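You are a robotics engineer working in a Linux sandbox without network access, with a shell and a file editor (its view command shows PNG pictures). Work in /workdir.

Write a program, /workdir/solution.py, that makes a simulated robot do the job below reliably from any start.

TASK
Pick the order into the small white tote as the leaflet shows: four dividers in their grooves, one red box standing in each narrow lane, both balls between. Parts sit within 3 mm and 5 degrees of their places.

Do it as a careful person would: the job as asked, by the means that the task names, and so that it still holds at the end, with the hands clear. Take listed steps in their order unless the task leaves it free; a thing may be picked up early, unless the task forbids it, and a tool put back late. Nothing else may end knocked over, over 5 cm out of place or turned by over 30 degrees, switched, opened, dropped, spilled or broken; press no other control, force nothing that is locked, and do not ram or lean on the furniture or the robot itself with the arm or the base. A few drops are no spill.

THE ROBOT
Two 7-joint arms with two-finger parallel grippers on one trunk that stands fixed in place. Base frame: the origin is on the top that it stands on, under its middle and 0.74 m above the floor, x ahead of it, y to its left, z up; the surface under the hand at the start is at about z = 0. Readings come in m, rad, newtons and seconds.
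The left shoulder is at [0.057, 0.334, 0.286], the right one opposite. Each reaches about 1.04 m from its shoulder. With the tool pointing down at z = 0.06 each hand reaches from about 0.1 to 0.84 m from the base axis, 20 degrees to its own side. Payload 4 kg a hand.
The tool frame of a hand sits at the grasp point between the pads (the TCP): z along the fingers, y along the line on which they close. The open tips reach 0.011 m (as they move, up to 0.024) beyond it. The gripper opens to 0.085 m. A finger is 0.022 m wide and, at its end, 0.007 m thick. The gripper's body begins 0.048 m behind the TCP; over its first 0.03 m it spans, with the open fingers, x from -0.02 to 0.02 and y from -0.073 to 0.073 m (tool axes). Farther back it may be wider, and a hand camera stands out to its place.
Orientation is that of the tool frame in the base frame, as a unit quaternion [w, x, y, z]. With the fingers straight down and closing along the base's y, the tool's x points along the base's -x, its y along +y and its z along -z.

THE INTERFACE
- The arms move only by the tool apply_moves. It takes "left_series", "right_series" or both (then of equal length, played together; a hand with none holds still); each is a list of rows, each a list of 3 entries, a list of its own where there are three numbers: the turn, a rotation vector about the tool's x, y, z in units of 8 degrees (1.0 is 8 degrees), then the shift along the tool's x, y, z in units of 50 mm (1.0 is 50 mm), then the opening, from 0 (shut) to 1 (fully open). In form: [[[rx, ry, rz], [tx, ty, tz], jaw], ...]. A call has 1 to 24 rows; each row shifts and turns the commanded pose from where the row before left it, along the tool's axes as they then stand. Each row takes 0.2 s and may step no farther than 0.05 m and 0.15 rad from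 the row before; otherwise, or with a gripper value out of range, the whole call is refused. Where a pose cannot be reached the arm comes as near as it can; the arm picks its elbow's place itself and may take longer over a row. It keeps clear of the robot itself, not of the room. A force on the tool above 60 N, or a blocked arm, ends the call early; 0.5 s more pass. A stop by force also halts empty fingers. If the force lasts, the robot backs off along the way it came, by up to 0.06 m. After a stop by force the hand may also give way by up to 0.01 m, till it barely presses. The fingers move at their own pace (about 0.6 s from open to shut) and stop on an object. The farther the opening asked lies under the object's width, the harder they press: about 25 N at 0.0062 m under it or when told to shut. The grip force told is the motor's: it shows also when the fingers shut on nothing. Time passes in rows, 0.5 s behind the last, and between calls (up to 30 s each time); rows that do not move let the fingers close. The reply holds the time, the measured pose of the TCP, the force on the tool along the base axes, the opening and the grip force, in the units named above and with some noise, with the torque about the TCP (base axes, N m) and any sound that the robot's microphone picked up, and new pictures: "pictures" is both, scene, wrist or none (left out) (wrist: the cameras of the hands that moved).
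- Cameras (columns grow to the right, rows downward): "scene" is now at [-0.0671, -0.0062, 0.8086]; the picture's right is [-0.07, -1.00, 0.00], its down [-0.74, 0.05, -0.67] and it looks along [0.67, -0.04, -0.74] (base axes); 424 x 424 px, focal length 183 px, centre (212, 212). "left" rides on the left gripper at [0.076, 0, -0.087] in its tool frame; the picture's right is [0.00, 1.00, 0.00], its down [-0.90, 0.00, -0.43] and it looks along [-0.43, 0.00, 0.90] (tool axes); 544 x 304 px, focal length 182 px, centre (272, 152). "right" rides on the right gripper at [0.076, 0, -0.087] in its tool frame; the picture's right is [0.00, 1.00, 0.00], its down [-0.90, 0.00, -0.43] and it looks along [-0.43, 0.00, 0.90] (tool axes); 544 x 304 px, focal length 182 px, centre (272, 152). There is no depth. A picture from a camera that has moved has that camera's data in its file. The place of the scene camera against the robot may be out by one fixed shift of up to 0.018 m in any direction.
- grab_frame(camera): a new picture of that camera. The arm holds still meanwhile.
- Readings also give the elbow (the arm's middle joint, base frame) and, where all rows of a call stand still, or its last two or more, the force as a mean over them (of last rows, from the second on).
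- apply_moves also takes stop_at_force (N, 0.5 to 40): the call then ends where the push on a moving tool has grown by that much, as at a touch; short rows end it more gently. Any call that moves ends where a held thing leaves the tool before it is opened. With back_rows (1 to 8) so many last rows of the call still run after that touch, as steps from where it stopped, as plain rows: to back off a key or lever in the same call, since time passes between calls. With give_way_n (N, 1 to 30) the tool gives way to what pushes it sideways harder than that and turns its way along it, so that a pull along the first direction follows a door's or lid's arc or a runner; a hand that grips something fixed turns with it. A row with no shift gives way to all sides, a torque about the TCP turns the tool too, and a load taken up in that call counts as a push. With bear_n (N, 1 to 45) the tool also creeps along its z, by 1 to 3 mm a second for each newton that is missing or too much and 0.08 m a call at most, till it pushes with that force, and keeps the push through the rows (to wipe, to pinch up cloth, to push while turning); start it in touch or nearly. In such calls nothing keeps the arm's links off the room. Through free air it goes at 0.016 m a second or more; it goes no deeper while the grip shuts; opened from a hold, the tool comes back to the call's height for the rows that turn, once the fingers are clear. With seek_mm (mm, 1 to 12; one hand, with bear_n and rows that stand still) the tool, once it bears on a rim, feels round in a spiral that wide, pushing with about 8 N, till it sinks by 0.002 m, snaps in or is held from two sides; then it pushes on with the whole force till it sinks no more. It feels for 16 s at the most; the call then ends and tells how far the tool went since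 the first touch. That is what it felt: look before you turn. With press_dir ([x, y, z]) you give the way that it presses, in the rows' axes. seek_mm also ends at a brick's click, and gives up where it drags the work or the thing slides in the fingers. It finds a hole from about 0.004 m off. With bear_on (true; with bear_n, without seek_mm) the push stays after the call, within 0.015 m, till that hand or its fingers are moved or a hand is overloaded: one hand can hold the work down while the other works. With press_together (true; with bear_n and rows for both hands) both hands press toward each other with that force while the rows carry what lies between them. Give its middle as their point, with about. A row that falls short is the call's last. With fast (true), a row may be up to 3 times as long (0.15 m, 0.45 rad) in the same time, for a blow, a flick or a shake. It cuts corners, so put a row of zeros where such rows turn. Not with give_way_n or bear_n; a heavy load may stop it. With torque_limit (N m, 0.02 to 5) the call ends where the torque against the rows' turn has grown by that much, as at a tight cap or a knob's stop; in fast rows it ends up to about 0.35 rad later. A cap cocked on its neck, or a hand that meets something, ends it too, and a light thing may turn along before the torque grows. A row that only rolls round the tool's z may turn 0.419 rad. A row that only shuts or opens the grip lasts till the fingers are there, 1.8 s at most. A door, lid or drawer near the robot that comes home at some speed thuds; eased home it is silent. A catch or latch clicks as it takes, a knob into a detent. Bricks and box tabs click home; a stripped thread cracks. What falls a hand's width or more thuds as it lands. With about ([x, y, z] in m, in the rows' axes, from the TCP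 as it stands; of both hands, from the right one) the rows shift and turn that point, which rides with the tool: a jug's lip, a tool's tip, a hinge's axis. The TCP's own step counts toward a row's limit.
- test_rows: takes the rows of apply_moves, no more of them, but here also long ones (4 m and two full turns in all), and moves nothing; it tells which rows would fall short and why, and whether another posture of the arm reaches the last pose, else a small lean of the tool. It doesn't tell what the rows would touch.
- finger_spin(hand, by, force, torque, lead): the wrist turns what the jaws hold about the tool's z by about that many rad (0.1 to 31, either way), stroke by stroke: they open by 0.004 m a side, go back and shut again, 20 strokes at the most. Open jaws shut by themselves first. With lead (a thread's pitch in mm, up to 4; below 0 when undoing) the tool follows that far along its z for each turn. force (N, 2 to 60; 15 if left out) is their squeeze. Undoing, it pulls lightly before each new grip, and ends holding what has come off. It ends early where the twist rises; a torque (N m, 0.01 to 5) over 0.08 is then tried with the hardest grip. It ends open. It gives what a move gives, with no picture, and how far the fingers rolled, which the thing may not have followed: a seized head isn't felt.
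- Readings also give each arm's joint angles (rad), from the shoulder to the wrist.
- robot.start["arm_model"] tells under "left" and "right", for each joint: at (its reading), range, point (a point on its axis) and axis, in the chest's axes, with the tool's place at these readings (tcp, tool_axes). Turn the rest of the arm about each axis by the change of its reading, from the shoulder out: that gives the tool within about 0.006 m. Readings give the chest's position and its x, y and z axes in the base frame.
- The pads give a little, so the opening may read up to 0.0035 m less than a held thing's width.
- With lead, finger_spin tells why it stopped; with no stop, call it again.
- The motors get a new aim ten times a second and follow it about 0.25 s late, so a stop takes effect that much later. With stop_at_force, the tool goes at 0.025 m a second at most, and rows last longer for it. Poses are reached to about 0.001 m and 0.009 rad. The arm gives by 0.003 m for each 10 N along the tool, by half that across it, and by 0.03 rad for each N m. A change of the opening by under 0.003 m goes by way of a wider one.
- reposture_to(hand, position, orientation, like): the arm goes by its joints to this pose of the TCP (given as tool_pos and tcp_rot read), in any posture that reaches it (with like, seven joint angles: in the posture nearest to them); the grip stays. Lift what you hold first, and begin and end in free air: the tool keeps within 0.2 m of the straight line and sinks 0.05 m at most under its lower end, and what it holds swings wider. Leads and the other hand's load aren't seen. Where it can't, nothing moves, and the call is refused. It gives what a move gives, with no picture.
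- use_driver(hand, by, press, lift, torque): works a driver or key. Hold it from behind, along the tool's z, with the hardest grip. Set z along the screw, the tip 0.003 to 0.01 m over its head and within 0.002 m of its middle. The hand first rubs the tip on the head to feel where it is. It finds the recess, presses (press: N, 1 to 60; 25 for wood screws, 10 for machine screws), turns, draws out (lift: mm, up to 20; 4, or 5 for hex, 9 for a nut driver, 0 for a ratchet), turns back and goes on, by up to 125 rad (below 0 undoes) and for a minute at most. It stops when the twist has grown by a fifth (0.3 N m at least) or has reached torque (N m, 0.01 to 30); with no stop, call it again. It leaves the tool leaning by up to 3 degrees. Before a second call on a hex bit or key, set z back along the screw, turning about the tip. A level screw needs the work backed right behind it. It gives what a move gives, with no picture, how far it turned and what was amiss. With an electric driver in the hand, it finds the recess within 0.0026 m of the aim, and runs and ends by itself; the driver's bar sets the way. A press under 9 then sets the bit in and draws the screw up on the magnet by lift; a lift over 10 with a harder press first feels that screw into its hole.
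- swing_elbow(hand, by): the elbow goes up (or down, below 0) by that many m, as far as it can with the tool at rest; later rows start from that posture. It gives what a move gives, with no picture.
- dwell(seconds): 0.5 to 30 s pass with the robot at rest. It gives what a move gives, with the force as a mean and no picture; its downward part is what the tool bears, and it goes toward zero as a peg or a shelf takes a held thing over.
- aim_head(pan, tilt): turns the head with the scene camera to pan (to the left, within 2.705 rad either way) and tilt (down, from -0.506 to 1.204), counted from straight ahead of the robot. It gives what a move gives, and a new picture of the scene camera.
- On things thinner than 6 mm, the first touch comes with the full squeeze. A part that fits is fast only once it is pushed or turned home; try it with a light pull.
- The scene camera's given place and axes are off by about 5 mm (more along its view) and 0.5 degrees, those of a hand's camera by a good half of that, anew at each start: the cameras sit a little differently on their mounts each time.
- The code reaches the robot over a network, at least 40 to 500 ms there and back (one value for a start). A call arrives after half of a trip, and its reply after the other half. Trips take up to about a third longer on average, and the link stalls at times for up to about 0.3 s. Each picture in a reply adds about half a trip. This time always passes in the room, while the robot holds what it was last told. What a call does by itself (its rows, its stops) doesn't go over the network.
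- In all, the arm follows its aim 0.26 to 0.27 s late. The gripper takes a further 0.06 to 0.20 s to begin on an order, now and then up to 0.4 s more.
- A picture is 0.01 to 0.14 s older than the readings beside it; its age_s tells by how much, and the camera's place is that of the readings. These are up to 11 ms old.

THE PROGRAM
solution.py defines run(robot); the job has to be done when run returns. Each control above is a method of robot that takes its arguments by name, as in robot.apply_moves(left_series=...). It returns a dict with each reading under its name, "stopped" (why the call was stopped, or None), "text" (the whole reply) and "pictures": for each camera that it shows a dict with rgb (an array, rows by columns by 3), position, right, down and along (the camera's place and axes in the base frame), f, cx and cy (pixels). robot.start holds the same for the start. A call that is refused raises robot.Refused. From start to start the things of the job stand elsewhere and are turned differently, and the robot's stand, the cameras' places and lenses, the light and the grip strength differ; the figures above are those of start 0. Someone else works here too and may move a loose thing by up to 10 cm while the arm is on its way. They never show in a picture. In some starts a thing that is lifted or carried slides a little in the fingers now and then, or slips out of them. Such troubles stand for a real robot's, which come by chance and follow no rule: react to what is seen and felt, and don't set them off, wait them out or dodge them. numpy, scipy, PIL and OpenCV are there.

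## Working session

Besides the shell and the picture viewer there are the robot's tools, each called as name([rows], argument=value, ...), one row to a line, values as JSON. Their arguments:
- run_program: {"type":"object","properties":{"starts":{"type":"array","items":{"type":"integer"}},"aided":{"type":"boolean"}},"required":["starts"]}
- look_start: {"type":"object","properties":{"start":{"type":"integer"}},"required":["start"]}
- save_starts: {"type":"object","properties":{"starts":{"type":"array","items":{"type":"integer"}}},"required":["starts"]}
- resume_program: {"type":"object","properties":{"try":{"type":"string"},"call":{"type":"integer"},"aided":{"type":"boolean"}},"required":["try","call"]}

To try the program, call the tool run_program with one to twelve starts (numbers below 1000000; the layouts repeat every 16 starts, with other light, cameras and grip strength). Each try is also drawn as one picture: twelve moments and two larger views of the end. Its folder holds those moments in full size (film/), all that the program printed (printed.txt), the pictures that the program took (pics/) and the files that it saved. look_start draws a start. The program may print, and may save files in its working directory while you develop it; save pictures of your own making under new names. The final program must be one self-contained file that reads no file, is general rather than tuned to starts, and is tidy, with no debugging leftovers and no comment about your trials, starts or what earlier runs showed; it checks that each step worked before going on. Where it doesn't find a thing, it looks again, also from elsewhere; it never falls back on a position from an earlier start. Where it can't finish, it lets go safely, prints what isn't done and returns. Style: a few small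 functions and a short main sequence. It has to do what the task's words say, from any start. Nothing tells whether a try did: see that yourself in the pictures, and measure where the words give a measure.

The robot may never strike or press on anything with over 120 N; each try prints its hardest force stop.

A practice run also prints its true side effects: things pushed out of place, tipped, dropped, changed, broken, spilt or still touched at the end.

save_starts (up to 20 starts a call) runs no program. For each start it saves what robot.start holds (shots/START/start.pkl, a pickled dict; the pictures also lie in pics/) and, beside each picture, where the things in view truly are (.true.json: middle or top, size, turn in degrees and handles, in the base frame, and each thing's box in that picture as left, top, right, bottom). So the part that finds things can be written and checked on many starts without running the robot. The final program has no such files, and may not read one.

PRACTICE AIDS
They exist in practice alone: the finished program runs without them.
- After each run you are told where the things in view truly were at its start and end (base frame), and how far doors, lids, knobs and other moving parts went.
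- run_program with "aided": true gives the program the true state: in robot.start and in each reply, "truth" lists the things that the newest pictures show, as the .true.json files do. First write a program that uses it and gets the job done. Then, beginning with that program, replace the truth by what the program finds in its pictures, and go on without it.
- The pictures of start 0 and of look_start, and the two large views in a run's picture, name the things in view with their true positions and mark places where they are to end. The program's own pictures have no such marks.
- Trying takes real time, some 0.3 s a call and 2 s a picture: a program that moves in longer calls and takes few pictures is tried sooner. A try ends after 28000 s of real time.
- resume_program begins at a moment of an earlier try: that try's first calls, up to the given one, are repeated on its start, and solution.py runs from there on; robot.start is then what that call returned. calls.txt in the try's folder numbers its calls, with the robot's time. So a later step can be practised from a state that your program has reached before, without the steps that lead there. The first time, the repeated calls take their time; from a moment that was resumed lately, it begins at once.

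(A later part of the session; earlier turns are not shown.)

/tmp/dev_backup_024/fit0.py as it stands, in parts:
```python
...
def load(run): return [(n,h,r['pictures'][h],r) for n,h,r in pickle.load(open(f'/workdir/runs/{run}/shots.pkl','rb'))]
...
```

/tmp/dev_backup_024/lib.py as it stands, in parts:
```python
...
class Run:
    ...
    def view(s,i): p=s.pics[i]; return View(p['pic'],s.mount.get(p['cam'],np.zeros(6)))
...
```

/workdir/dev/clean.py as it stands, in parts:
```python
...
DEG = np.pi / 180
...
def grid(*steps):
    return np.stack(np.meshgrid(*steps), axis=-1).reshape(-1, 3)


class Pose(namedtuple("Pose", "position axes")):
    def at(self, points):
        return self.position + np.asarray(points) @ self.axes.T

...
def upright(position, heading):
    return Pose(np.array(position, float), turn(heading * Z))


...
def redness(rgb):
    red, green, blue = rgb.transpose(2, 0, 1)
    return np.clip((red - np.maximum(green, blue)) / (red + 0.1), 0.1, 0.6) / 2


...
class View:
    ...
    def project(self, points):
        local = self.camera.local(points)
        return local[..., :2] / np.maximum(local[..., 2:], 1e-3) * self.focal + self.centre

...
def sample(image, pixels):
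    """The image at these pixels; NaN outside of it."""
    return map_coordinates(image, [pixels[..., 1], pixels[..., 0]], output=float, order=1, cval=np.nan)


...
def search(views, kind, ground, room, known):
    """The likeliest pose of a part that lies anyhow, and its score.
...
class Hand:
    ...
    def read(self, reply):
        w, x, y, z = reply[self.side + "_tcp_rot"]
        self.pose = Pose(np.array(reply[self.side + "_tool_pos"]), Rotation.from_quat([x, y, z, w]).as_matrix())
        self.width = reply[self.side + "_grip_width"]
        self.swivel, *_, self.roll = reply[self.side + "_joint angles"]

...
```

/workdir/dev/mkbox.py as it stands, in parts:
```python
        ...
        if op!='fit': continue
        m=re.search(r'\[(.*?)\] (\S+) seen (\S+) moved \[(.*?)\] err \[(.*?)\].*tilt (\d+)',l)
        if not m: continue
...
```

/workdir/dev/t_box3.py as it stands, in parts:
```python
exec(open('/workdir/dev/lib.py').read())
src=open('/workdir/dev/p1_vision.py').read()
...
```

```bash
cd /workdir && python - <<'E'
import pickle,numpy as np
for r,t0,t1 in (('027_start73',500,725),('027_start72',880,1060)):
    P=pickle.load(open(f'/workdir/runs/{r}/pics.pkl','rb')); last=None
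    for p in P:
        if t0<p['t']<t1:
            s=str(sorted([np.round(np.array(t['centre'])*1000).astype(int).tolist()[:2] for t in p['truth'] if 'box' in t['name']],key=lambda a:a[1]))+str([np.round(np.array(t['centre'])*1000).astype(int).tolist()[:2] for t in p['truth'] if 'tote' in t['name']])
            if s!=last: print(r,p['t'],s)
            last=s
E
awk '$1>=669 && $1<=706' runs/027_start73/log.txt | grep -vE "   pic |fit tote" | cut -c1-130
```

```text
027_start73 505.1 [[472, -37], [475, 47], [476, 154], [475, 187]][[475, 100]]
027_start73 545.8 [[473, 11], [475, 43], [474, 149], [474, 183]][[475, 100]]
027_start73 567.2 [[475, 10], [475, 43], [474, 149], [474, 183]][[475, 100]]
027_start73 632.7 [[475, 10], [475, 43], [475, 149], [474, 183]][[475, 100]]
027_start72 880.2 [[473, -87], [474, -50], [472, 53], [471, 85]][[473, 2]]
027_start72 1053.8 [[473, -87], [474, -50], [473, 53], [473, 92]][[473, 2]]
 669.3 search pink ball 0.97 at [119.7 311.   28.9] up  err [ 0.3  0.6 -0.1] yaw 30.2 tilt 46 room (0.06, 0.06, 0.03) 10s
 669.3 > choose #455 left
 669.3    grasp (array([119.7, 311. ,  16.9]), [0.0, 0.0, -1.0], 0.068, 0.05, 'part at', array([10.4, -6. ,  0.3]))
 669.3 > take #455
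 681.1    #456 l [ 56.2 301.9 163.2] err [0. 0. 0.] w 68.3 j7 0.22 F [-0.7 -0.1 -0.2]  
 682.2    #457 l [119.7 311.  150. ] err [ 2.2  0.4 -0.1] w 68.3 j7 0.22 F [-0.2  0.1 -0.5]  
 684.4    #458 l [119.7 311.  110. ] err [-2.8  0.1  1.2] w 68.3 j7 0.23 F [ 0.8  0.3 -1. ] 5 
 685.1    #459 l [119.7 311.  110. ] err [ 0.1 -0.   0.2] w 68.3 j7 0.23 F [ 0.5 -0.2 -0.9] 5 
 688.6    #460 l [119.7 311.   37.2] err [-0.3 -1.   0.3] w 68.3 j7 0.23 F [-0.3  0.2  0. ] 4 
 689.4    #461 l [119.7 311.   37.2] err [ 0.7  0.2 -0.7] w 68.3 j7 0.23 F [ 0.  -1.   0.2] 4 
 690.1    #462 l [119.7 311.   37.2] err [-0.5  0.3 -0.7] w 68.3 j7 0.24 F [ 0.2  0.5 -0.1] 4 
 690.9    #463 l [119.7 311.   37.2] err [-0.2 -0.8  0.6] w 68.3 j7 0.23 F [0.4 0.5 0.1] 4 
 692.1    #464 l [119.6 310.1  37.8] err [ 0.   0.  -0.3] w 50.0 j7 0.23 F [0.8 1.2 0.9]  
 692.1 > put #464 left pink ball
 693.9    #465 l [119.6 310.1 150.6] err [ 0.   0.6 -0.2] w 50.0 j7 0.22 F [ 0.4  0.2 -0.8]  
 696.3    #466 l [-29.2   0.  150.6] err [-0.4  1.2  0.8] w 50.0 j7 -0.49 F [-0.5  0.2  0.4]  
 697.2    #468 l [-29.2   0.  145.6] err [-0.2  0.3 -1.1] w 50.0 j7 -0.49 F [-0.7  0.4 -0.8]  
 698.0    #469 l [-29.2   0.  145.6] err [-0.2 -0.5  0. ] w 50.0 j7 -0.50 F [ 0.8  0.  -1. ]  
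 700.8    #470 l [-29.2   0.   89.3] err [-1.5 -1.   0.2] w 50.0 j7 -0.49 F [ 0.1 -1.2  0.3] 4 
 701.6    #471 l [-29.2   0.   89.3] err [ 1.  -0.1  0.5] w 50.0 j7 -0.49 F [-0.5  0.9 -0.4] 4 
 702.4    #472 l [-29.2   0.   89.3] err [-0.3  1.2 -1.1] w 50.0 j7 -0.48 F [-0.3 -0.6  0.4] 4 
 703.2    #473 l [-29.2   0.   89.3] err [ 0.8 -1.4  0.4] w 50.0 j7 -0.49 F [ 0.   0.3 -0.9] 4 
 704.3    #474 l [-28.4  -1.4  89.7] err [-0.2  0.1 -0.2] w 53.9 j7 -0.49 F [ 0.1 -0.2  0.7]  
 705.7    #475 l [-28.6  -1.3 150.6] err [0.4 0.7 0.1] w 53.9 j7 -0.50 F [1.1 0.  0.5]  
```

```bash
cd /workdir && awk '$1>=505 && $1<=546' runs/027_start73/log.txt | grep -vE "   pic |fit tote" | cut -c1-150 | head -20; echo; n=$(grep -n " SLIP$" runs/027_start72/log.txt | head -1 | cut -d: -f1); sed -n "$((n-12)),$((n+32))p" runs/027_start72/log.txt | grep -vE "   pic |fit tote" | cut -c1-150
```

```text
 506.7    #351 r [  77.5 -270.   243. ] err [ 0.1  1.5 -1.1] w 85.2 j7 -0.10 F [ 0.8  0.2 -0.7]  
 510.0    #354 r [ -32.5 -170.   243. ] err [-2.2  0.   0.2] w 85.2 j7 -0.41 F [-0.6 -0.1 -0.4]  
 511.1 search red box 0.48 at [  -2.1 -135.6   46.3] up [0.02, 0.01, -1.0] err [0.6 1.7 1.3] yaw -0.8 tilt 90 room (0.14, 0.15, 0.03) 6s
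 517.9    #357 r [ -34.6 -170.2  243.2] err [0. 0. 0.] w 85.2 j7 -0.41 F [ 0.1 -0.3  0.7]  
 519.1    #358 r [ -66.6 -125.6  169.3] err [-1.  -0.2  1.2] w 85.2 j7 -0.47 F [0.5 0.6 0.2]  
 521.5    #361 r [   3.4 -185.6  169.3] err [ 2.3 -0.4 -0.6] w 85.2 j7 -0.28 F [-0.7 -1.   0.4]  
 523.9    #364 r [ -66.6 -245.6  169.3] err [-1.3  0.9 -1.8] w 85.2 j7 -0.26 F [ 0.3 -0.2  0.2]  
 524.9 search red box 0.44 at [  -2.2 -136.4   46.8] up [-0.01, -0.0, -1.0] err [0.5 0.9 1.8] yaw -0.6 tilt 90 room (0.06, 0.06, 0.03) 6s
 532.7    #367 r [ -21.2 -136.4  204.8] err [ 1.9 -2.9 -0. ] w 85.2 j7 -0.41 F [0.3 1.  0.4]  
 533.8 fit red box [473.5 -37.2  46.8] 179.59 seen 0.97 moved [ 1.  -1.1  0. ] err [ 1.5 -0.2  1.8] yaw -0.4 tilt 90
 533.8 > take #369
 535.1    #370 r [ -19.3 -139.2  204.9] err [ 0.   0.  -0.1] w 40.5 j7 -0.41 F [ 0.4  1.2 -1. ]  
 536.2    #371 r [  -1.2 -137.5  150. ] err [-0.7  1.9  0.6] w 40.5 j7 -0.37 F [-0.3 -0.5 -0.4]  
 537.9    #372 r [  -1.2 -137.5  141.6] err [ 0.3  0.8 -0.4] w 40.5 j7 -0.36 F [0.6 0.8 0.5] 5 
 540.3    #373 r [  -1.2 -137.5   96.6] err [ 0.4 -1.   0.7] w 40.5 j7 -0.34 F [ 0.2 -0.4  0.6] 4 
 541.1    #374 r [  -1.2 -137.5   96.6] err [0.3 0.2 0.5] w 40.5 j7 -0.34 F [ 0.9 -0.6  2.2] 4 
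 542.2    #375 r [  -0.9 -137.3   97.1] err [-0.2  1.9  1.8] w 20.0 j7 -0.34 F [-0.9  0.9  4.7]  
 542.2 > put #375 right red box
 544.0    #376 r [  -1.1 -135.4  214.1] err [-0.6 -0.3 -2.4] w 20.0 j7 -0.40 F [0.6 0.4 0.4]  
 545.8    #377 r [  0.  -87.5 214.1] err [-0.3 -0.4  0.6] w 20.0 j7 -0.48 F [ 0.  -0.4 -0.2]  

 286.5 fit red box [ 476.6 -263.4   50. ] -179.94 seen 1.00 moved [-0.5  1.8  0. ] err [ 1.6 -1.4 -0. ] yaw 0.1 tilt 90
 286.5 > take #194
 288.4    #195 r [ -16.7 -265.2  206.7] err [-0.1  1.  -0.2] w 40.3 j7 -0.34 F [-0.4 -0.3 -0.1]  
 289.4    #196 r [   1.3 -262.3  150. ] err [0.6 0.4 0.2] w 40.3 j7 -0.37 F [0.6 0.1 0.4]  
 290.2    #197 r [   1.3 -262.3  144.8] err [-1.9  0.4 -0.4] w 40.3 j7 -0.38 F [-0.6  0.4  0.1] 5 
 291.0    #198 r [   1.3 -262.3  144.8] err [-0.4  0.4 -0.2] w 40.3 j7 -0.38 F [ 0.5 -0.3 -0.7] 5 
 293.4    #199 r [   1.3 -262.3   99.8] err [-0.5  1.4 -0.2] w 40.3 j7 -0.41 F [0.1 0.1 0. ] 4 
 294.2    #200 r [   1.3 -262.3   99.8] err [0.3 0.2 0.1] w 40.3 j7 -0.41 F [-0.1 -0.8  0.8] 4 
 295.4    #201 r [   1.6 -262.1   99.9] err [ 0.  -0.1  0. ] w 19.7 j7 -0.41 F [-0.1  0.3  0.4]  
 295.4 > put #201 right red box
 297.2    #202 r [   1.6 -262.2  211.9] err [ 0.  -1.2 -0.5] w 19.7 j7 -0.33 F [ 0.5  0.5 -1.2]  
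 299.4    #203 r [  0.3  52.5 211.9] err [-0.8  0.1  1. ] w 6.7 j7 -0.92 F [ 1.   0.4 -1. ]  
 299.4 SLIP
 300.4    TEXT stopped in row 3 (right hand): the held thing left the tool; the commanded pose is now the measured one
 301.4    #205 r [ -0.5  52.6 310. ] err [ 1.9 -0.5 -2.7] w 6.7 j7 -0.88 F [ 0.2  0.7 -1. ]  
 301.4    #205 r [ -0.5  52.6 310. ] err [ 1.9 -0.5 -2.7] w 6.7 j7 -0.88 F [ 0.2  0.7 -1. ]  
 305.3    #206 r [ -24.7 -449.   350. ] err [-2.4 -0.2  2.1] w 6.7 j7 0.25 F [-0.2  0.2 -0.2]  
 308.9    #207 l [-19.   52.5 208. ] err [-2.1  2.1 -0.1] w 85.1 j7 -0.71 F [-1.3  0.8 -0.3]  
 310.0 fit red box [475.1  46.1  50. ] -2.22 seen 0.56 moved [-1.3 -5.3  0. ] err [  0.1 -23.9 -46. ] yaw -2.2 tilt 132
 310.0 > sits #209 red box
 310.0 > nudge #209 left
 310.0 > take #209
 311.6    #210 l [-21.1  54.3 208.1] err [ 0.   0.1 -0.1] w 25.6 j7 -0.71 F [-1.1 -0.1  0.7]  
 312.6    #211 l [ -1.2  46.9 157.8] err [0.4 0.2 1.7] w 25.6 j7 -0.68 F [ 0.1 -0.6  0.4]  
 313.4    #212 l [ -1.2  46.9 157.8] err [ 0.  -0.4 -0.5] w 25.6 j7 -0.68 F [-0.5  0.7 -0.9] 5 
 315.7    TEXT touch
 315.7    #213 l [ -1.2  46.9 112.8] err [ 0.4 -2.2 12.9] w 25.6 j7 -0.69 F [-0.4 -0.6 -0.7] 4 
 316.5    #214 l [ -0.8  44.7 126. ] err [-0.   0.7 -0. ] w 25.6 j7 -0.69 F [-0.1 -1.   1. ]  
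 318.4    #215 l [ -0.7  45.5 171. ] err [ 0.  -0.4 -0.3] w 25.6 j7 -0.67 F [-0.5 -0.4  0.3]  
 319.4    #216 l [-19.   52.5 208. ] err [-0.9  0.3  0.8] w 25.6 j7 -0.70 F [-0.2  1.2  0.6]  
 320.5 fit red box [474.8  45.7  50. ] -0.73 seen 0.56 moved [-1.5 -6.   0. ] err [  0.8 -25.3 -46. ] yaw -0.7 tilt 132
 320.5 > sits #218 red box
 320.5 > nudge #218 left
 320.5 > take #218
 321.6    #219 l [-19.7  51.8 208.4] err [0.  0.  0.1] w 25.6 j7 -0.70 F [ 0.5 -0.4  0.1]  
 322.6    #220 l [ -1.4  45.7 157.8] err [ 1.7 -0.6 -0.9] w 25.6 j7 -0.69 F [-0.5  0.6  0.1]  
 323.4    #221 l [ -1.4  45.7 157.8] err [-0.2 -0.5  0.5] w 25.6 j7 -0.69 F [-1.3 -0.9 -0.6] 5 
 325.5    TEXT touch
 325.5    #222 l [ -1.4  45.7 112.8] err [-0.5  0.4 14.6] w 25.6 j7 -0.70 F [ 1.  -0.1 -0.2] 4 
 326.3    #223 l [ -2.   46.1 127.7] err [0.3 0.3 1. ] w 25.6 j7 -0.70 F [-0.1 -0.1 -0.3]  
 327.4    #224 l [ -1.6  46.4 173.7] err [-0.6  0.1  0.8] w 25.6 j7 -0.69 F [ 0.2  0.1 -1.2]  
```

```bash
cd /workdir/dev && cat > t_ring2.py <<'E'
exec(open('/workdir/dev/lib.py').read())
import os
rows=[]
for d in sorted(glob.glob('/workdir/runs/02[1-9]*')):
    name=d.split('/')[-1]
    if not os.path.exists(d+'/pics.pkl'): continue
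    r=Run(name); prev=None
    ms=[(r.pics[i]['cam'],np.array(l[l.rindex('[')+1:-1].split(),float)/1000) for op,k,i,l in r.fits if op=='fit' and k=='tote' and l.rstrip().endswith(']') and l.count('[')>=4]
    r.mount.update(dict(ms))
    for op,k,i,l in r.fits:
        m=re.search(r'\[(.*?)\] (\S+) seen (\S+) moved \[(.*?)\] err \[(.*?)\].*tilt (\d+)',l)
        if op!='fit' or not m: continue
        f=lambda s:np.array(s.split(),float)/1000
        if k=='tote': prev=i
        if k=='red box' and float(m[3])>0.4:
            pose=upright(f(m[1]),float(m[2])*DEG); v=r.view(i); red=redness(v.rgb)
            g=lambda ys,th: np.mean(sample(red,v.project(pose.at(grid(np.linspace(-.05,.05,20),ys,.045))))>th)
            top=g(np.linspace(-.009,.009,7),.1)
            if top<.35: continue
            ok=abs(int(m[6])-90)<3 and np.linalg.norm(f(m[5]))<.006
            rows.append((ok,prev==i,name,r.pics[i]['t'],float(m[3]),top,max(g([.013],.2),g([-.013],.2)),int(m[6]),np.round(f(m[4])*1000).tolist()))
for ins in (True,False):
    a=np.array([r[6] for r in rows if r[0] and r[1]==ins]); print('in' if ins else 'out',len(a),np.percentile(a,[50,90,97,100]))
    for r in rows:
        if r[1]==ins and (not r[0] or r[6]>.5): print('  ',r[0],r[2],r[3],'seen %.2f top %.2f ring %.2f'%r[4:7],*r[7:])
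E
python t_ring2.py | cut -c1-120 | head -70
```

```text
in 260 [0. 0. 0. 0.]
   False 021_start45 815.9 seen 0.65 top 0.53 ring 0.95 90 [2.0, 6.0, 0.0]
   False 024_start41 451.5 seen 0.46 top 0.74 ring 0.60 0 [2.0, 1.0, 0.0]
   False 024_start41 467.5 seen 0.49 top 0.75 ring 0.60 0 [1.0, 2.0, 0.0]
   False 024_start41 487.8 seen 0.50 top 0.72 ring 0.60 0 [0.0, 2.0, 0.0]
   False 024_start41 505.7 seen 0.56 top 0.75 ring 0.60 0 [1.0, 2.0, 0.0]
   False 024_start41 524.7 seen 0.53 top 0.74 ring 0.60 0 [0.0, 2.0, 0.0]
   False 024_start41 586.1 seen 0.91 top 1.00 ring 0.15 90 [1.0, 2.0, 0.0]
   False 027_start72 310.0 seen 0.56 top 0.99 ring 0.55 132 [-1.0, -5.0, 0.0]
   False 027_start72 320.5 seen 0.56 top 0.99 ring 0.55 132 [-2.0, -6.0, 0.0]
   False 027_start72 329.3 seen 0.54 top 0.99 ring 0.55 132 [-1.0, -6.0, 0.0]
   False 027_start72 341.0 seen 0.59 top 0.99 ring 0.55 132 [-1.0, -6.0, 0.0]
   False 027_start72 350.3 seen 0.57 top 0.99 ring 0.55 132 [-1.0, -5.0, 0.0]
   False 027_start72 361.9 seen 0.74 top 0.99 ring 0.55 133 [-1.0, -7.0, 0.0]
out 249 [0.  0.  0.  0.5]
   False 021_start44 359.0 seen 0.97 top 1.00 ring 0.70 74 [-2.0, 3.0, 0.0]
   False 021_start44 394.1 seen 0.84 top 1.00 ring 0.70 74 [-1.0, 3.0, 0.0]
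   False 021_start44 451.1 seen 0.88 top 1.00 ring 0.85 73 [-2.0, 2.0, 0.0]
   False 021_start44 484.6 seen 0.97 top 1.00 ring 0.80 73 [-2.0, 3.0, 0.0]
   False 021_start44 561.2 seen 0.97 top 1.00 ring 0.70 73 [0.0, 3.0, 0.0]
   False 021_start44 595.9 seen 0.97 top 1.00 ring 0.85 73 [-1.0, 3.0, 0.0]
   False 021_start44 628.7 seen 0.93 top 1.00 ring 0.85 73 [-1.0, 3.0, 0.0]
   False 021_start44 663.6 seen 0.99 top 1.00 ring 0.80 73 [-1.0, 3.0, 0.0]
   False 021_start44 694.6 seen 0.90 top 1.00 ring 0.80 73 [-0.0, 3.0, 0.0]
   False 021_start44 730.1 seen 0.94 top 1.00 ring 0.70 73 [-1.0, 3.0, 0.0]
   False 021_start44 763.7 seen 0.99 top 1.00 ring 0.75 73 [-1.0, 3.0, 0.0]
   False 021_start44 794.1 seen 0.96 top 1.00 ring 0.75 73 [-0.0, 3.0, 0.0]
   False 021_start44 827.0 seen 0.44 top 0.79 ring 0.70 11 [-4.0, 4.0, 0.0]
   False 021_start44 853.2 seen 0.94 top 1.00 ring 0.70 73 [-0.0, 3.0, 0.0]
   False 022_start40 285.1 seen 0.44 top 0.74 ring 0.65 11 [-5.0, -4.0, 0.0]
   False 022_start40 287.9 seen 0.76 top 0.98 ring 0.45 74 [1.0, -4.0, 0.0]
   False 022_start44 237.9 seen 0.90 top 1.00 ring 0.70 74 [-1.0, 3.0, 0.0]
   False 022_start44 349.5 seen 0.91 top 1.00 ring 0.70 74 [-1.0, 0.0, 0.0]
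   False 022_start45 152.5 seen 0.79 top 1.00 ring 0.65 74 [-0.0, 1.0, 0.0]
   False 022_start45 279.8 seen 0.90 top 1.00 ring 0.65 74 [-1.0, 0.0, 0.0]
   False 024_start41 176.8 seen 0.87 top 1.00 ring 0.80 73 [-2.0, 3.0, 0.0]
   False 024_start41 342.1 seen 0.90 top 1.00 ring 0.85 74 [-1.0, 2.0, 0.0]
   False 024_start41 546.2 seen 0.65 top 1.00 ring 0.45 65 [-1.0, 2.0, 0.0]
```

```bash
cd /workdir; wc -l dev/p1_vision.py dev/p2_hand.py dev/p3_job.py; cat dev/build.sh
```

```text
  367 dev/p1_vision.py
  235 dev/p2_hand.py
  416 dev/p3_job.py
 1018 total
#!/bin/bash
cd /workdir/dev; cat p?_*.py > clean.py
if [ "$1" = clean ]; then cp clean.py ../solution.py; else cat clean.py $1 wrap.py > ../solution.py; fi
python -m pyflakes clean.py 2>/dev/null; python -c "import ast;ast.parse(open('/workdir/solution.py').read())"; wc -l clean.py
```

```bash
cd /workdir; cat dev/p1_vision.py
```

```text
"""Packs the order into the small white tote: four dividers, four red boxes and two balls.

Lengths are in metres and angles in radians. A part's own axes are x along its length,
y through its thickness and z up its height. The tote's x runs along its lanes, away from the robot.
"""
from collections import namedtuple
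from itertools import product

import cv2
import numpy as np
from scipy.ndimage import binary_closing, binary_fill_holes, binary_opening, map_coordinates
from scipy.optimize import least_squares
from scipy.spatial.transform import Rotation

X, Y, Z = np.eye(3)
DEG = np.pi / 180


# ---------------------------------------------------------------- geometry

def turn(vector):
    return Rotation.from_rotvec(vector).as_matrix()


def unit(vectors):
    return vectors / np.linalg.norm(vectors, axis=-1, keepdims=True)


def grid(*steps):
    return np.stack(np.meshgrid(*steps), axis=-1).reshape(-1, 3)


class Pose(namedtuple("Pose", "position axes")):
    def at(self, points):
        return self.position + np.asarray(points) @ self.axes.T

    def local(self, points):
        return (np.asarray(points) - self.position) @ self.axes

    def seen_from(self, frame):
        return Pose(frame.local(self.position), frame.axes.T @ self.axes)

    def carrying(self, held):
        return Pose(self.at(held.position), self.axes @ held.axes)

    def nudged(self, shift=(0, 0, 0), rotation=(0, 0, 0)):
        """Shifted and turned in its own axes."""
        return Pose(self.at(shift), self.axes @ turn(rotation))


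def heading_of(axes):
    return np.arctan2(axes[1, 0], axes[0, 0])


def upright(position, heading):
    return Pose(np.array(position, float), turn(heading * Z))


# ---------------------------------------------------------------- the things

def whiteness(rgb):
    return rgb.min(axis=2)


def redness(rgb):
    red, green, blue = rgb.transpose(2, 0, 1)
    return np.clip((red - np.maximum(green, blue)) / (red + 0.1), 0.1, 0.6) / 2


def warmth(rgb):
    return redness(rgb) + rgb[..., 0] - 0.3 * rgb[..., 2]


def rectangle(length, width, z, corner, spacing=0.004):
    """Points round a level rectangle: one row of [point, outward, tangent] for each."""
    rows = []
    for out, along, half, span in ((X, Y, length / 2, width), (Y, X, width / 2, length)):
        count = max(3, round(span / spacing))
        for side, share in product((1, -1), (np.arange(count) + 0.5) / count - 0.5):
            rows.append([side * half * out + share * (span - 2 * corner) * along + z * Z, side * out, along])
    return np.array(rows)


def patches(points, normals, area, dark=0):
    """Spots that share this much of a part's skin: rows of [point, normal, area, dark]."""
    return np.c_[points, normals + 0 * points, np.tile([area / len(points), dark], (len(points), 1))]


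def block_skin(size):
    """Three faces of a block. Each stands for the opposite one as well."""
    wide, narrow = np.linspace(-0.475, 0.475, 6), (-0.3, 0.3)
    return np.vstack([patches(grid(wide, 0.5, wide) * size, Y, 1),
                      patches(grid(0.5, narrow, wide) * size, X, size[1] / size[0]),
                      patches(grid(wide, narrow, 0.5) * size, Z, size[1] / size[2])])


def divider_skin(size):
    face = grid(np.linspace(-0.475, 0.475, 8), 0.5, np.linspace(-0.475, 0.475, 5)) * size
    slots = grid((-0.029, 0, 0.029), 0, (0.004, 0.011, 0.018, 0.025))
    return np.vstack([patches(face, Y, 1), patches(slots, Y, 1, dark=1)])


def half_sphere(count):
    height, angle = (np.arange(count) + 0.5) / count, 2.4 * np.arange(count)
    return np.c_[np.sqrt(1 - height ** 2)[:, None] * np.c_[np.cos(angle), np.sin(angle)], height]


def blackness(out):
    """From 0 to 1, how far the football is black in these directions: its pentagons are, its hexagons are not."""
    def nearest(*faces):
        middles = [np.roll(np.multiply(face, [1, side, 1]), k) for face in faces for side in (1, -1) for k in range(3)]
        return np.abs(out @ unit(np.array(middles)).T).max(axis=1)

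    return 0.5 + 0.5 * np.tanh((0.974 * nearest((0, 1, 1.618)) - nearest((1, 1, 1), (0, 1.618, 0.618))) / 0.03)


def ball_skin(patterned):
    """Half of a ball. Each spot stands for the opposite one as well."""
    out = half_sphere(160)
    dark = patterned & (blackness(out) > 0.5)
    return np.c_[BALL_RADIUS * out, out, (1 + 3 * dark) * 2 / len(out), dark]


# colour tells a thing from what lies round it; shade places the edges of its top exactly.
Kind = namedtuple("Kind", "name size colour shade top skin")

RIM_Z, FLOOR_Z, BALL_RADIUS = 0.075, 0.005, 0.025
TOTE = Kind("tote", np.array([0.166, 0.247, 0.075]), whiteness, whiteness, np.vstack([
    rectangle(0.166, 0.247, RIM_Z, corner=0.012),
    rectangle(0.126, 0.207, RIM_Z - 0.0017, corner=0.008) * [[1], [-1], [1]]]), None)
DIVIDER = Kind("divider", np.array([0.124, 0.003, 0.062]), whiteness, whiteness,
               rectangle(0.124, 0.003, 0.031, corner=0.001), divider_skin([0.124, 0.003, 0.062]))
BOX = Kind("red box", np.array([0.115, 0.020, 0.090]), redness, warmth,
           rectangle(0.115, 0.020, 0.045, corner=0.002), block_skin([0.115, 0.020, 0.090]))
FOOTBALL = Kind("football", np.full(3, 2 * BALL_RADIUS), whiteness, None, None, ball_skin(True))
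PINK_BALL = Kind("pink ball", np.full(3, 2 * BALL_RADIUS), redness, None, None, ball_skin(False))

# Something known to be there, as a block. A lined one shows dark lines, as a divider's slots do.
Block = namedtuple("Block", "pose size colour lined", defaults=[None, False])


def is_ball(kind):
    return kind is FOOTBALL or kind is PINK_BALL


def tote_blocks(tote):
    """The tote's floor, rim, walls and grooves, and the corners of the jig that it sits in."""
    def blocks(size, middles, *looks):
        return [Block(tote.nudged(middle), np.array(size), *looks) for middle in middles]

    return (blocks((0.126, 0.207, FLOOR_Z), grid(0, 0, FLOOR_Z / 2), whiteness)
            + blocks((0.02, 0.247, 0.004), grid((-0.073, 0.073), 0, 0.073), whiteness)
            + blocks((0.166, 0.02, 0.004), grid(0, (-0.1135, 0.1135), 0.073), whiteness)
            + blocks((0.003, 0.213, 0.072), grid((-0.0645, 0.0645), 0, 0.036), whiteness)
            + blocks((0.132, 0.003, 0.072), grid(0, (-0.105, 0.105), 0.036), whiteness)
            + blocks((0.005, 0.013, 0.064), grid((-0.061, 0.061), np.arange(-2, 3) * 0.035, 0.032), whiteness, True)
            + blocks((0.03, 0.012, 0.008), grid((-0.065, 0.065), (-0.115, 0.115), 0.004)))


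# ---------------------------------------------------------------- seeing standing things by their tops

class View:
    """A picture and its camera. mount corrects the camera's given place and axes."""

    def __init__(self, picture, mount=np.zeros(6)):
        axes = Rotation.from_matrix(np.transpose([picture[k] for k in ("right", "down", "along")]))
        self.given = Pose(np.array(picture["position"], float), axes.as_matrix())
        self.camera = self.given.nudged(mount[:3], mount[3:])
        self.focal, self.centre = picture["f"], np.array([picture["cx"], picture["cy"]]) - 0.5
        self.rgb = cv2.GaussianBlur(np.asarray(picture["rgb"], np.float32) / 255, (0, 0), 0.6)

    def project(self, points):
        local = self.camera.local(points)
        return local[..., :2] / np.maximum(local[..., 2:], 1e-3) * self.focal + self.centre

    def depths(self, blocks):
        """How far ahead the nearest of the blocks is, at each pixel."""
        rows, columns = np.indices(self.rgb.shape[:2])
        rays = np.dstack([(np.dstack([columns, rows]) - self.centre) / self.focal, np.ones(rows.shape)])
        depths = np.full(rows.shape, np.inf)
        for pose, size, *_ in blocks:
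            slope = 1 / (rays @ self.camera.axes.T @ pose.axes + 1e-9)
            middle, half = -pose.local(self.camera.position) * slope, np.abs(slope) * (size / 2 + 0.0005)
            near, far = (middle - half).max(axis=2), (middle + half).min(axis=2)
            depths = np.minimum(depths, np.where((0 < near) & (near < far), near, np.inf))
        return depths


def sample(image, pixels):
    """The image at these pixels; NaN outside of it."""
    return map_coordinates(image, [pixels[..., 1], pixels[..., 0]], output=float, order=1, cval=np.nan)


def find_edges(view, kind, pose, reach):
    """Looks across the top's outline for where the thing's tone falls off: pixels, normals, found."""
    points, out, along = kind.top.transpose(1, 0, 2)
    pixels = view.project(pose.at(points))
    normals = unit(view.project(pose.at(points + 0.001 * along)) - pixels)[:, ::-1] * [1, -1]
    normals *= np.sign(np.sum((view.project(pose.at(points + 0.001 * out)) - pixels) * normals, axis=1))[:, None]
    steps = np.arange(-reach - 0.5, reach + 0.6, 0.25)
    lines = pixels[:, None] + steps[:, None] * normals[:, None]
    profiles = sample(kind.shade(view.rgb), lines)
    fall = np.nan_to_num(profiles[:, :-4] - profiles[:, 4:])
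    best = fall.argmax(axis=1)
    rows, inner = np.arange(len(best)), best.clip(1, fall.shape[1] - 2)
    before, peak, after = (fall[rows, inner + k] for k in (-1, 0, 1))
    offset = steps[inner + 2] + 0.125 * (before - after) / np.minimum(before - 2 * peak + after, -1e-6)
    found = (peak > 0.012) & (best == inner) & np.isfinite(profiles).all(axis=1)
    if kind is TOTE:
        hidden = (view.rgb.max(axis=2) < 0.25) | (redness(view.rgb) > 0.12)
        found &= sample(hidden.astype(float), lines).max(axis=1) == 0
    return pixels + offset[:, None] * normals, normals, found


def fit(views, kind, pose, mount=None):
    """Lays the top's outline on the edges in the views: the pose, and the share of the outline seen.

    With mount, the correction of the views' camera is fitted as well, and is left in that array.
    """
    def placed(values):
        return pose.nudged(0.02 * np.r_[values[:2], 0], 0.2 * values[2] * Z)

    def misses(values):
        points, spread, result = placed(values).at(kind.top[:, 0]), 0.2 * values[3], []
        for view, (pixels, normals, found) in zip(views, edges):
            if mount is not None:
                mount[:] = np.r_[0.003 * values[4:7], 0.006 * values[7:]]
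                view.camera = view.given.nudged(mount[:3], mount[3:])
            result.append(np.sum((view.project(points) - pixels) * normals, axis=1)[found] + spread)
        return np.concatenate(result)

    def costs(values):
        miss = misses(values) / (0.15 * reach)
        return np.r_[np.sign(miss) * np.sqrt(np.log1p(miss ** 2)), values]

    values = np.zeros(4 if mount is None else 10)
    for reach in (7, 4, 3, 2) if kind is BOX else (5, 3, 2):
        edges = [find_edges(view, kind, placed(values), reach) for view in views]
        values = least_squares(costs, values, method="lm").x
    return placed(values), np.sum(np.abs(misses(values)) < 0.7) / len(views) / len(kind.top)


def spot(views, kind, middle, span, cell=0.0015, depth=0.002, count=6):
    """The likeliest upright poses within span of middle, and at its height: [(score, pose)]."""
    steps = np.arange(-span, span, cell)
    points, out, _ = kind.top[::1 + len(kind.top) // 80].transpose(1, 0, 2)
    plane = middle + steps[:, None, None] * X + steps[None, :, None] * Y + points[0, 2] * Z
    plan = np.min([sample(kind.colour(view.rgb), view.project(plane)) for view in views], axis=0)
    pad = int(max(kind.size) / cell)
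    plan = np.pad(np.float32(plan), pad, constant_values=np.nan)

    def shifted(image, offset):
        i, j = np.round(offset[:2] / cell).astype(int) + pad
        return image[i:i + len(steps), j:j + len(steps)]

    best, headings = np.zeros((2, len(steps), len(steps)), np.float32)
    for heading in np.arange(0, np.pi, 3 * cell / max(kind.size)):
        axes, score, falls = turn(heading * Z), 0, {}
        for point, normal in zip(points @ axes.T, out @ axes.T):
            if tuple(normal) not in falls:
                i, j = np.round(normal[:2] * depth / cell).astype(int)
                fall = np.roll(plan, (i, j), (0, 1)) - np.roll(plan, (-i, -j), (0, 1))
                falls[tuple(normal)] = np.nan_to_num(fall / 0.1).clip(-1, 1) / len(points)
            score = score + shifted(falls[tuple(normal)], point)
        headings[score > best] = heading
        best = np.maximum(best, score)
    found = []
    for _ in range(count):
        i, j = np.unravel_index(best.argmax(), best.shape)
        pose = upright(middle + [steps[i], steps[j], 0], headings[i, j])
        found.append((float(best[i, j]), pose))
        best[(np.abs(pose.local(plane)[..., :2]) < kind.size[:2] / 2 + 0.01).all(axis=2)] = 0
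    return found


# ---------------------------------------------------------------- seeing balls and fallen parts by their skins

def clues(view, kind, known):
    """For each pixel, how much it speaks for the part's plain skin, and for a dark mark on it."""
    tone = kind.colour(view.rgb)
    if kind.colour is whiteness:
        breadth, faint, deep = (5, 0, 0.1) if kind is DIVIDER else (19, 0.3, 0.6)
        red, white = view.rgb[..., 0] + 0.001, 1.2 * np.median(tone)
        filled = cv2.morphologyEx(np.dstack([red, tone]), cv2.MORPH_CLOSE, np.ones((breadth, breadth)))
        alike, dark = tone > white, np.clip((1 - red / filled[..., 0] - faint) / (deep - faint), 0, 1)
        if kind is DIVIDER:
            dark *= (filled[..., 1] > white) & np.isinf(view.depths([block for block in known if block.lined]))
    else:
        alike, dark = binary_fill_holes(binary_closing(tone > 0.1, np.ones((7, 7)))), 0 * tone
        if kind is BOX:  # its glow on the tote's wall is only faintly red
            alike = binary_fill_holes(alike & ~binary_opening((0.07 < tone) & (tone < 0.22), np.ones((5, 5))))
    plain = np.where(alike, 1, np.where(view.rgb.max(axis=2) < 0.25, -0.3, -1))
    plain[np.isfinite(view.depths([block for block in known if block.colour is kind.colour]))] = 0
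    return np.dstack([plain - dark, dark]).astype(np.float32)


def match(view, clue, depths, kind, positions, axes):
    """How well the part's skin, at each of these poses, fits the clues of one view."""
    points, normals, area, dark = np.split(np.float32(kind.skin), [3, 6, 7], axis=1)
    middles, axes = np.float32(view.camera.local(positions)), np.float32(view.camera.axes.T @ axes)
    facing = -np.einsum("ni,nij->nj", unit(middles), axes) @ normals.T
    across = 2 * np.sum(points * normals, axis=1)[:, None] * normals
    spots = middles[:, None] + (points - (facing < 0)[..., None] * across) @ axes.transpose(0, 2, 1)
    column, row = (np.int32(spots[..., k] / spots[..., 2] * view.focal + (view.centre[k] + 0.5)) for k in (0, 1))
    at = row.clip(0, len(depths) - 1), column.clip(0, depths.shape[1] - 1)
    shown = (at[0] == row) & (at[1] == column) & (spots[..., 2] < depths[at] + 0.002)
    nearness = (view.camera.position[2] - 0.03) / (view.camera.position[2] - positions[:, 2])
    return (np.where(shown, clue[(*at, np.int32(dark.T))], -0.1) * np.abs(facing)) @ area[:, 0] * nearness ** 2


def search(views, kind, ground, room, known):
    """The likeliest pose of a part that lies anyhow, and its score.

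    It may be off the ground's middle, and above it, by as much as room says. Many poses are tried
    and the best are refined. What is known may hide the part, or account for its colour.
    """
    def heights(axes):
        return Z * (BALL_RADIUS if is_ball(kind) else np.abs(axes[:, 2:]) @ kind.size / 2)

    def scores(positions, axes, blur):
        lenient = np.array([1, 1 + blur * (kind is DIVIDER)], np.float32)
        fits = [match(view, cv2.GaussianBlur(clue, (0, 0), blur) * lenient - [0, 0.3 / blur], depths, kind, positions, axes)
                for view, clue, depths in evidence]
        feet = ground.local(positions - heights(axes))
        return np.mean(fits, axis=0) - 100 * np.abs(feet - feet.clip(least, room)).sum(axis=1)

    evidence = [(view, clues(view, kind, known), view.depths(known)) for view in views]
    random, count, least = np.random.default_rng(), 30000, np.multiply(room, [-1, -1, 0])
    axes = Rotation.from_euler("ZYX", random.uniform(-1, 1, (count, 3)) * [np.pi, 0.6, 1.8]).as_matrix()
    positions = ground.at(least + (room - least) * random.random((count, 3)) ** [1, 1, 3]) + heights(axes)
    best = np.argsort(-scores(positions, axes, 3))[:300]
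    for heat in np.geomspace(1, 0.06, 30):
        steps = random.normal(0, heat, (len(best), 3000 // len(best), 6))
        steps *= random.random(steps.shape) < 0.5
        steps[:, :3] = np.c_[np.zeros((3, 3)), [0 * X, X, Y / 2]] * np.pi / 0.2  # as it is, turned over, on end
        positions = (positions[best, None] + 0.008 * steps[..., :3]).reshape(-1, 3)
        axes = axes[best].repeat(steps.shape[1], axis=0) @ turn(0.2 * steps[..., 3:].reshape(-1, 3))
        score = scores(positions, axes, 0.5 + 2.5 * heat).reshape(steps.shape[:2])
        best = score.argmax(axis=1) + np.arange(len(best)) * steps.shape[1]
        best = best[np.argsort(-score.max(axis=1))[:int(0.9 * len(best))]]
    return Pose(positions[best[0]], axes[best[0]]), float(score.max())


def fit_football(views, pose):
    """The football's exact place on its ground, from laying its pattern on the pictures."""
    def placed(values):
        return Pose(pose.position + 0.001 * np.r_[values[:2], 0], pose.axes @ turn(0.04 * values[2:]))

    def misses(values):
        ball, result = placed(values), []
        for view in views:
            out = sphere[sphere @ unit(view.camera.position - pose.position) > 0.4]
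            seen = np.nan_to_num(sample(view.rgb[..., 0], view.project(ball.position + BALL_RADIUS * out)))
            white = 1 - blackness(out @ ball.axes)
            lighting = np.c_[np.ones(len(out)), white, white[:, None] * out]
            result.append(seen - lighting @ np.linalg.lstsq(lighting, seen, rcond=None)[0])
        return np.concatenate(result)

    sphere = np.vstack([half_sphere(750), -half_sphere(750)])
    return placed(least_squares(misses, np.zeros(5), method="lm").x)


def fit_hanging_box(view, tool, held):
    """A box that was caught askew stays so: its pose in the tool's axes, from laying its outline on the picture."""
    tips, clue = upright(0.02 * Z, 0), clues(view, BOX, [])[..., 0]
    ways = [tips.nudged(rotation=angle * DEG * X).carrying(held.seen_from(tips)) for angle in range(-24, 25, 2)]
    return max(ways, key=lambda way: clue[np.isfinite(view.depths([Block(tool.carrying(way), BOX.size)]))].sum())
```

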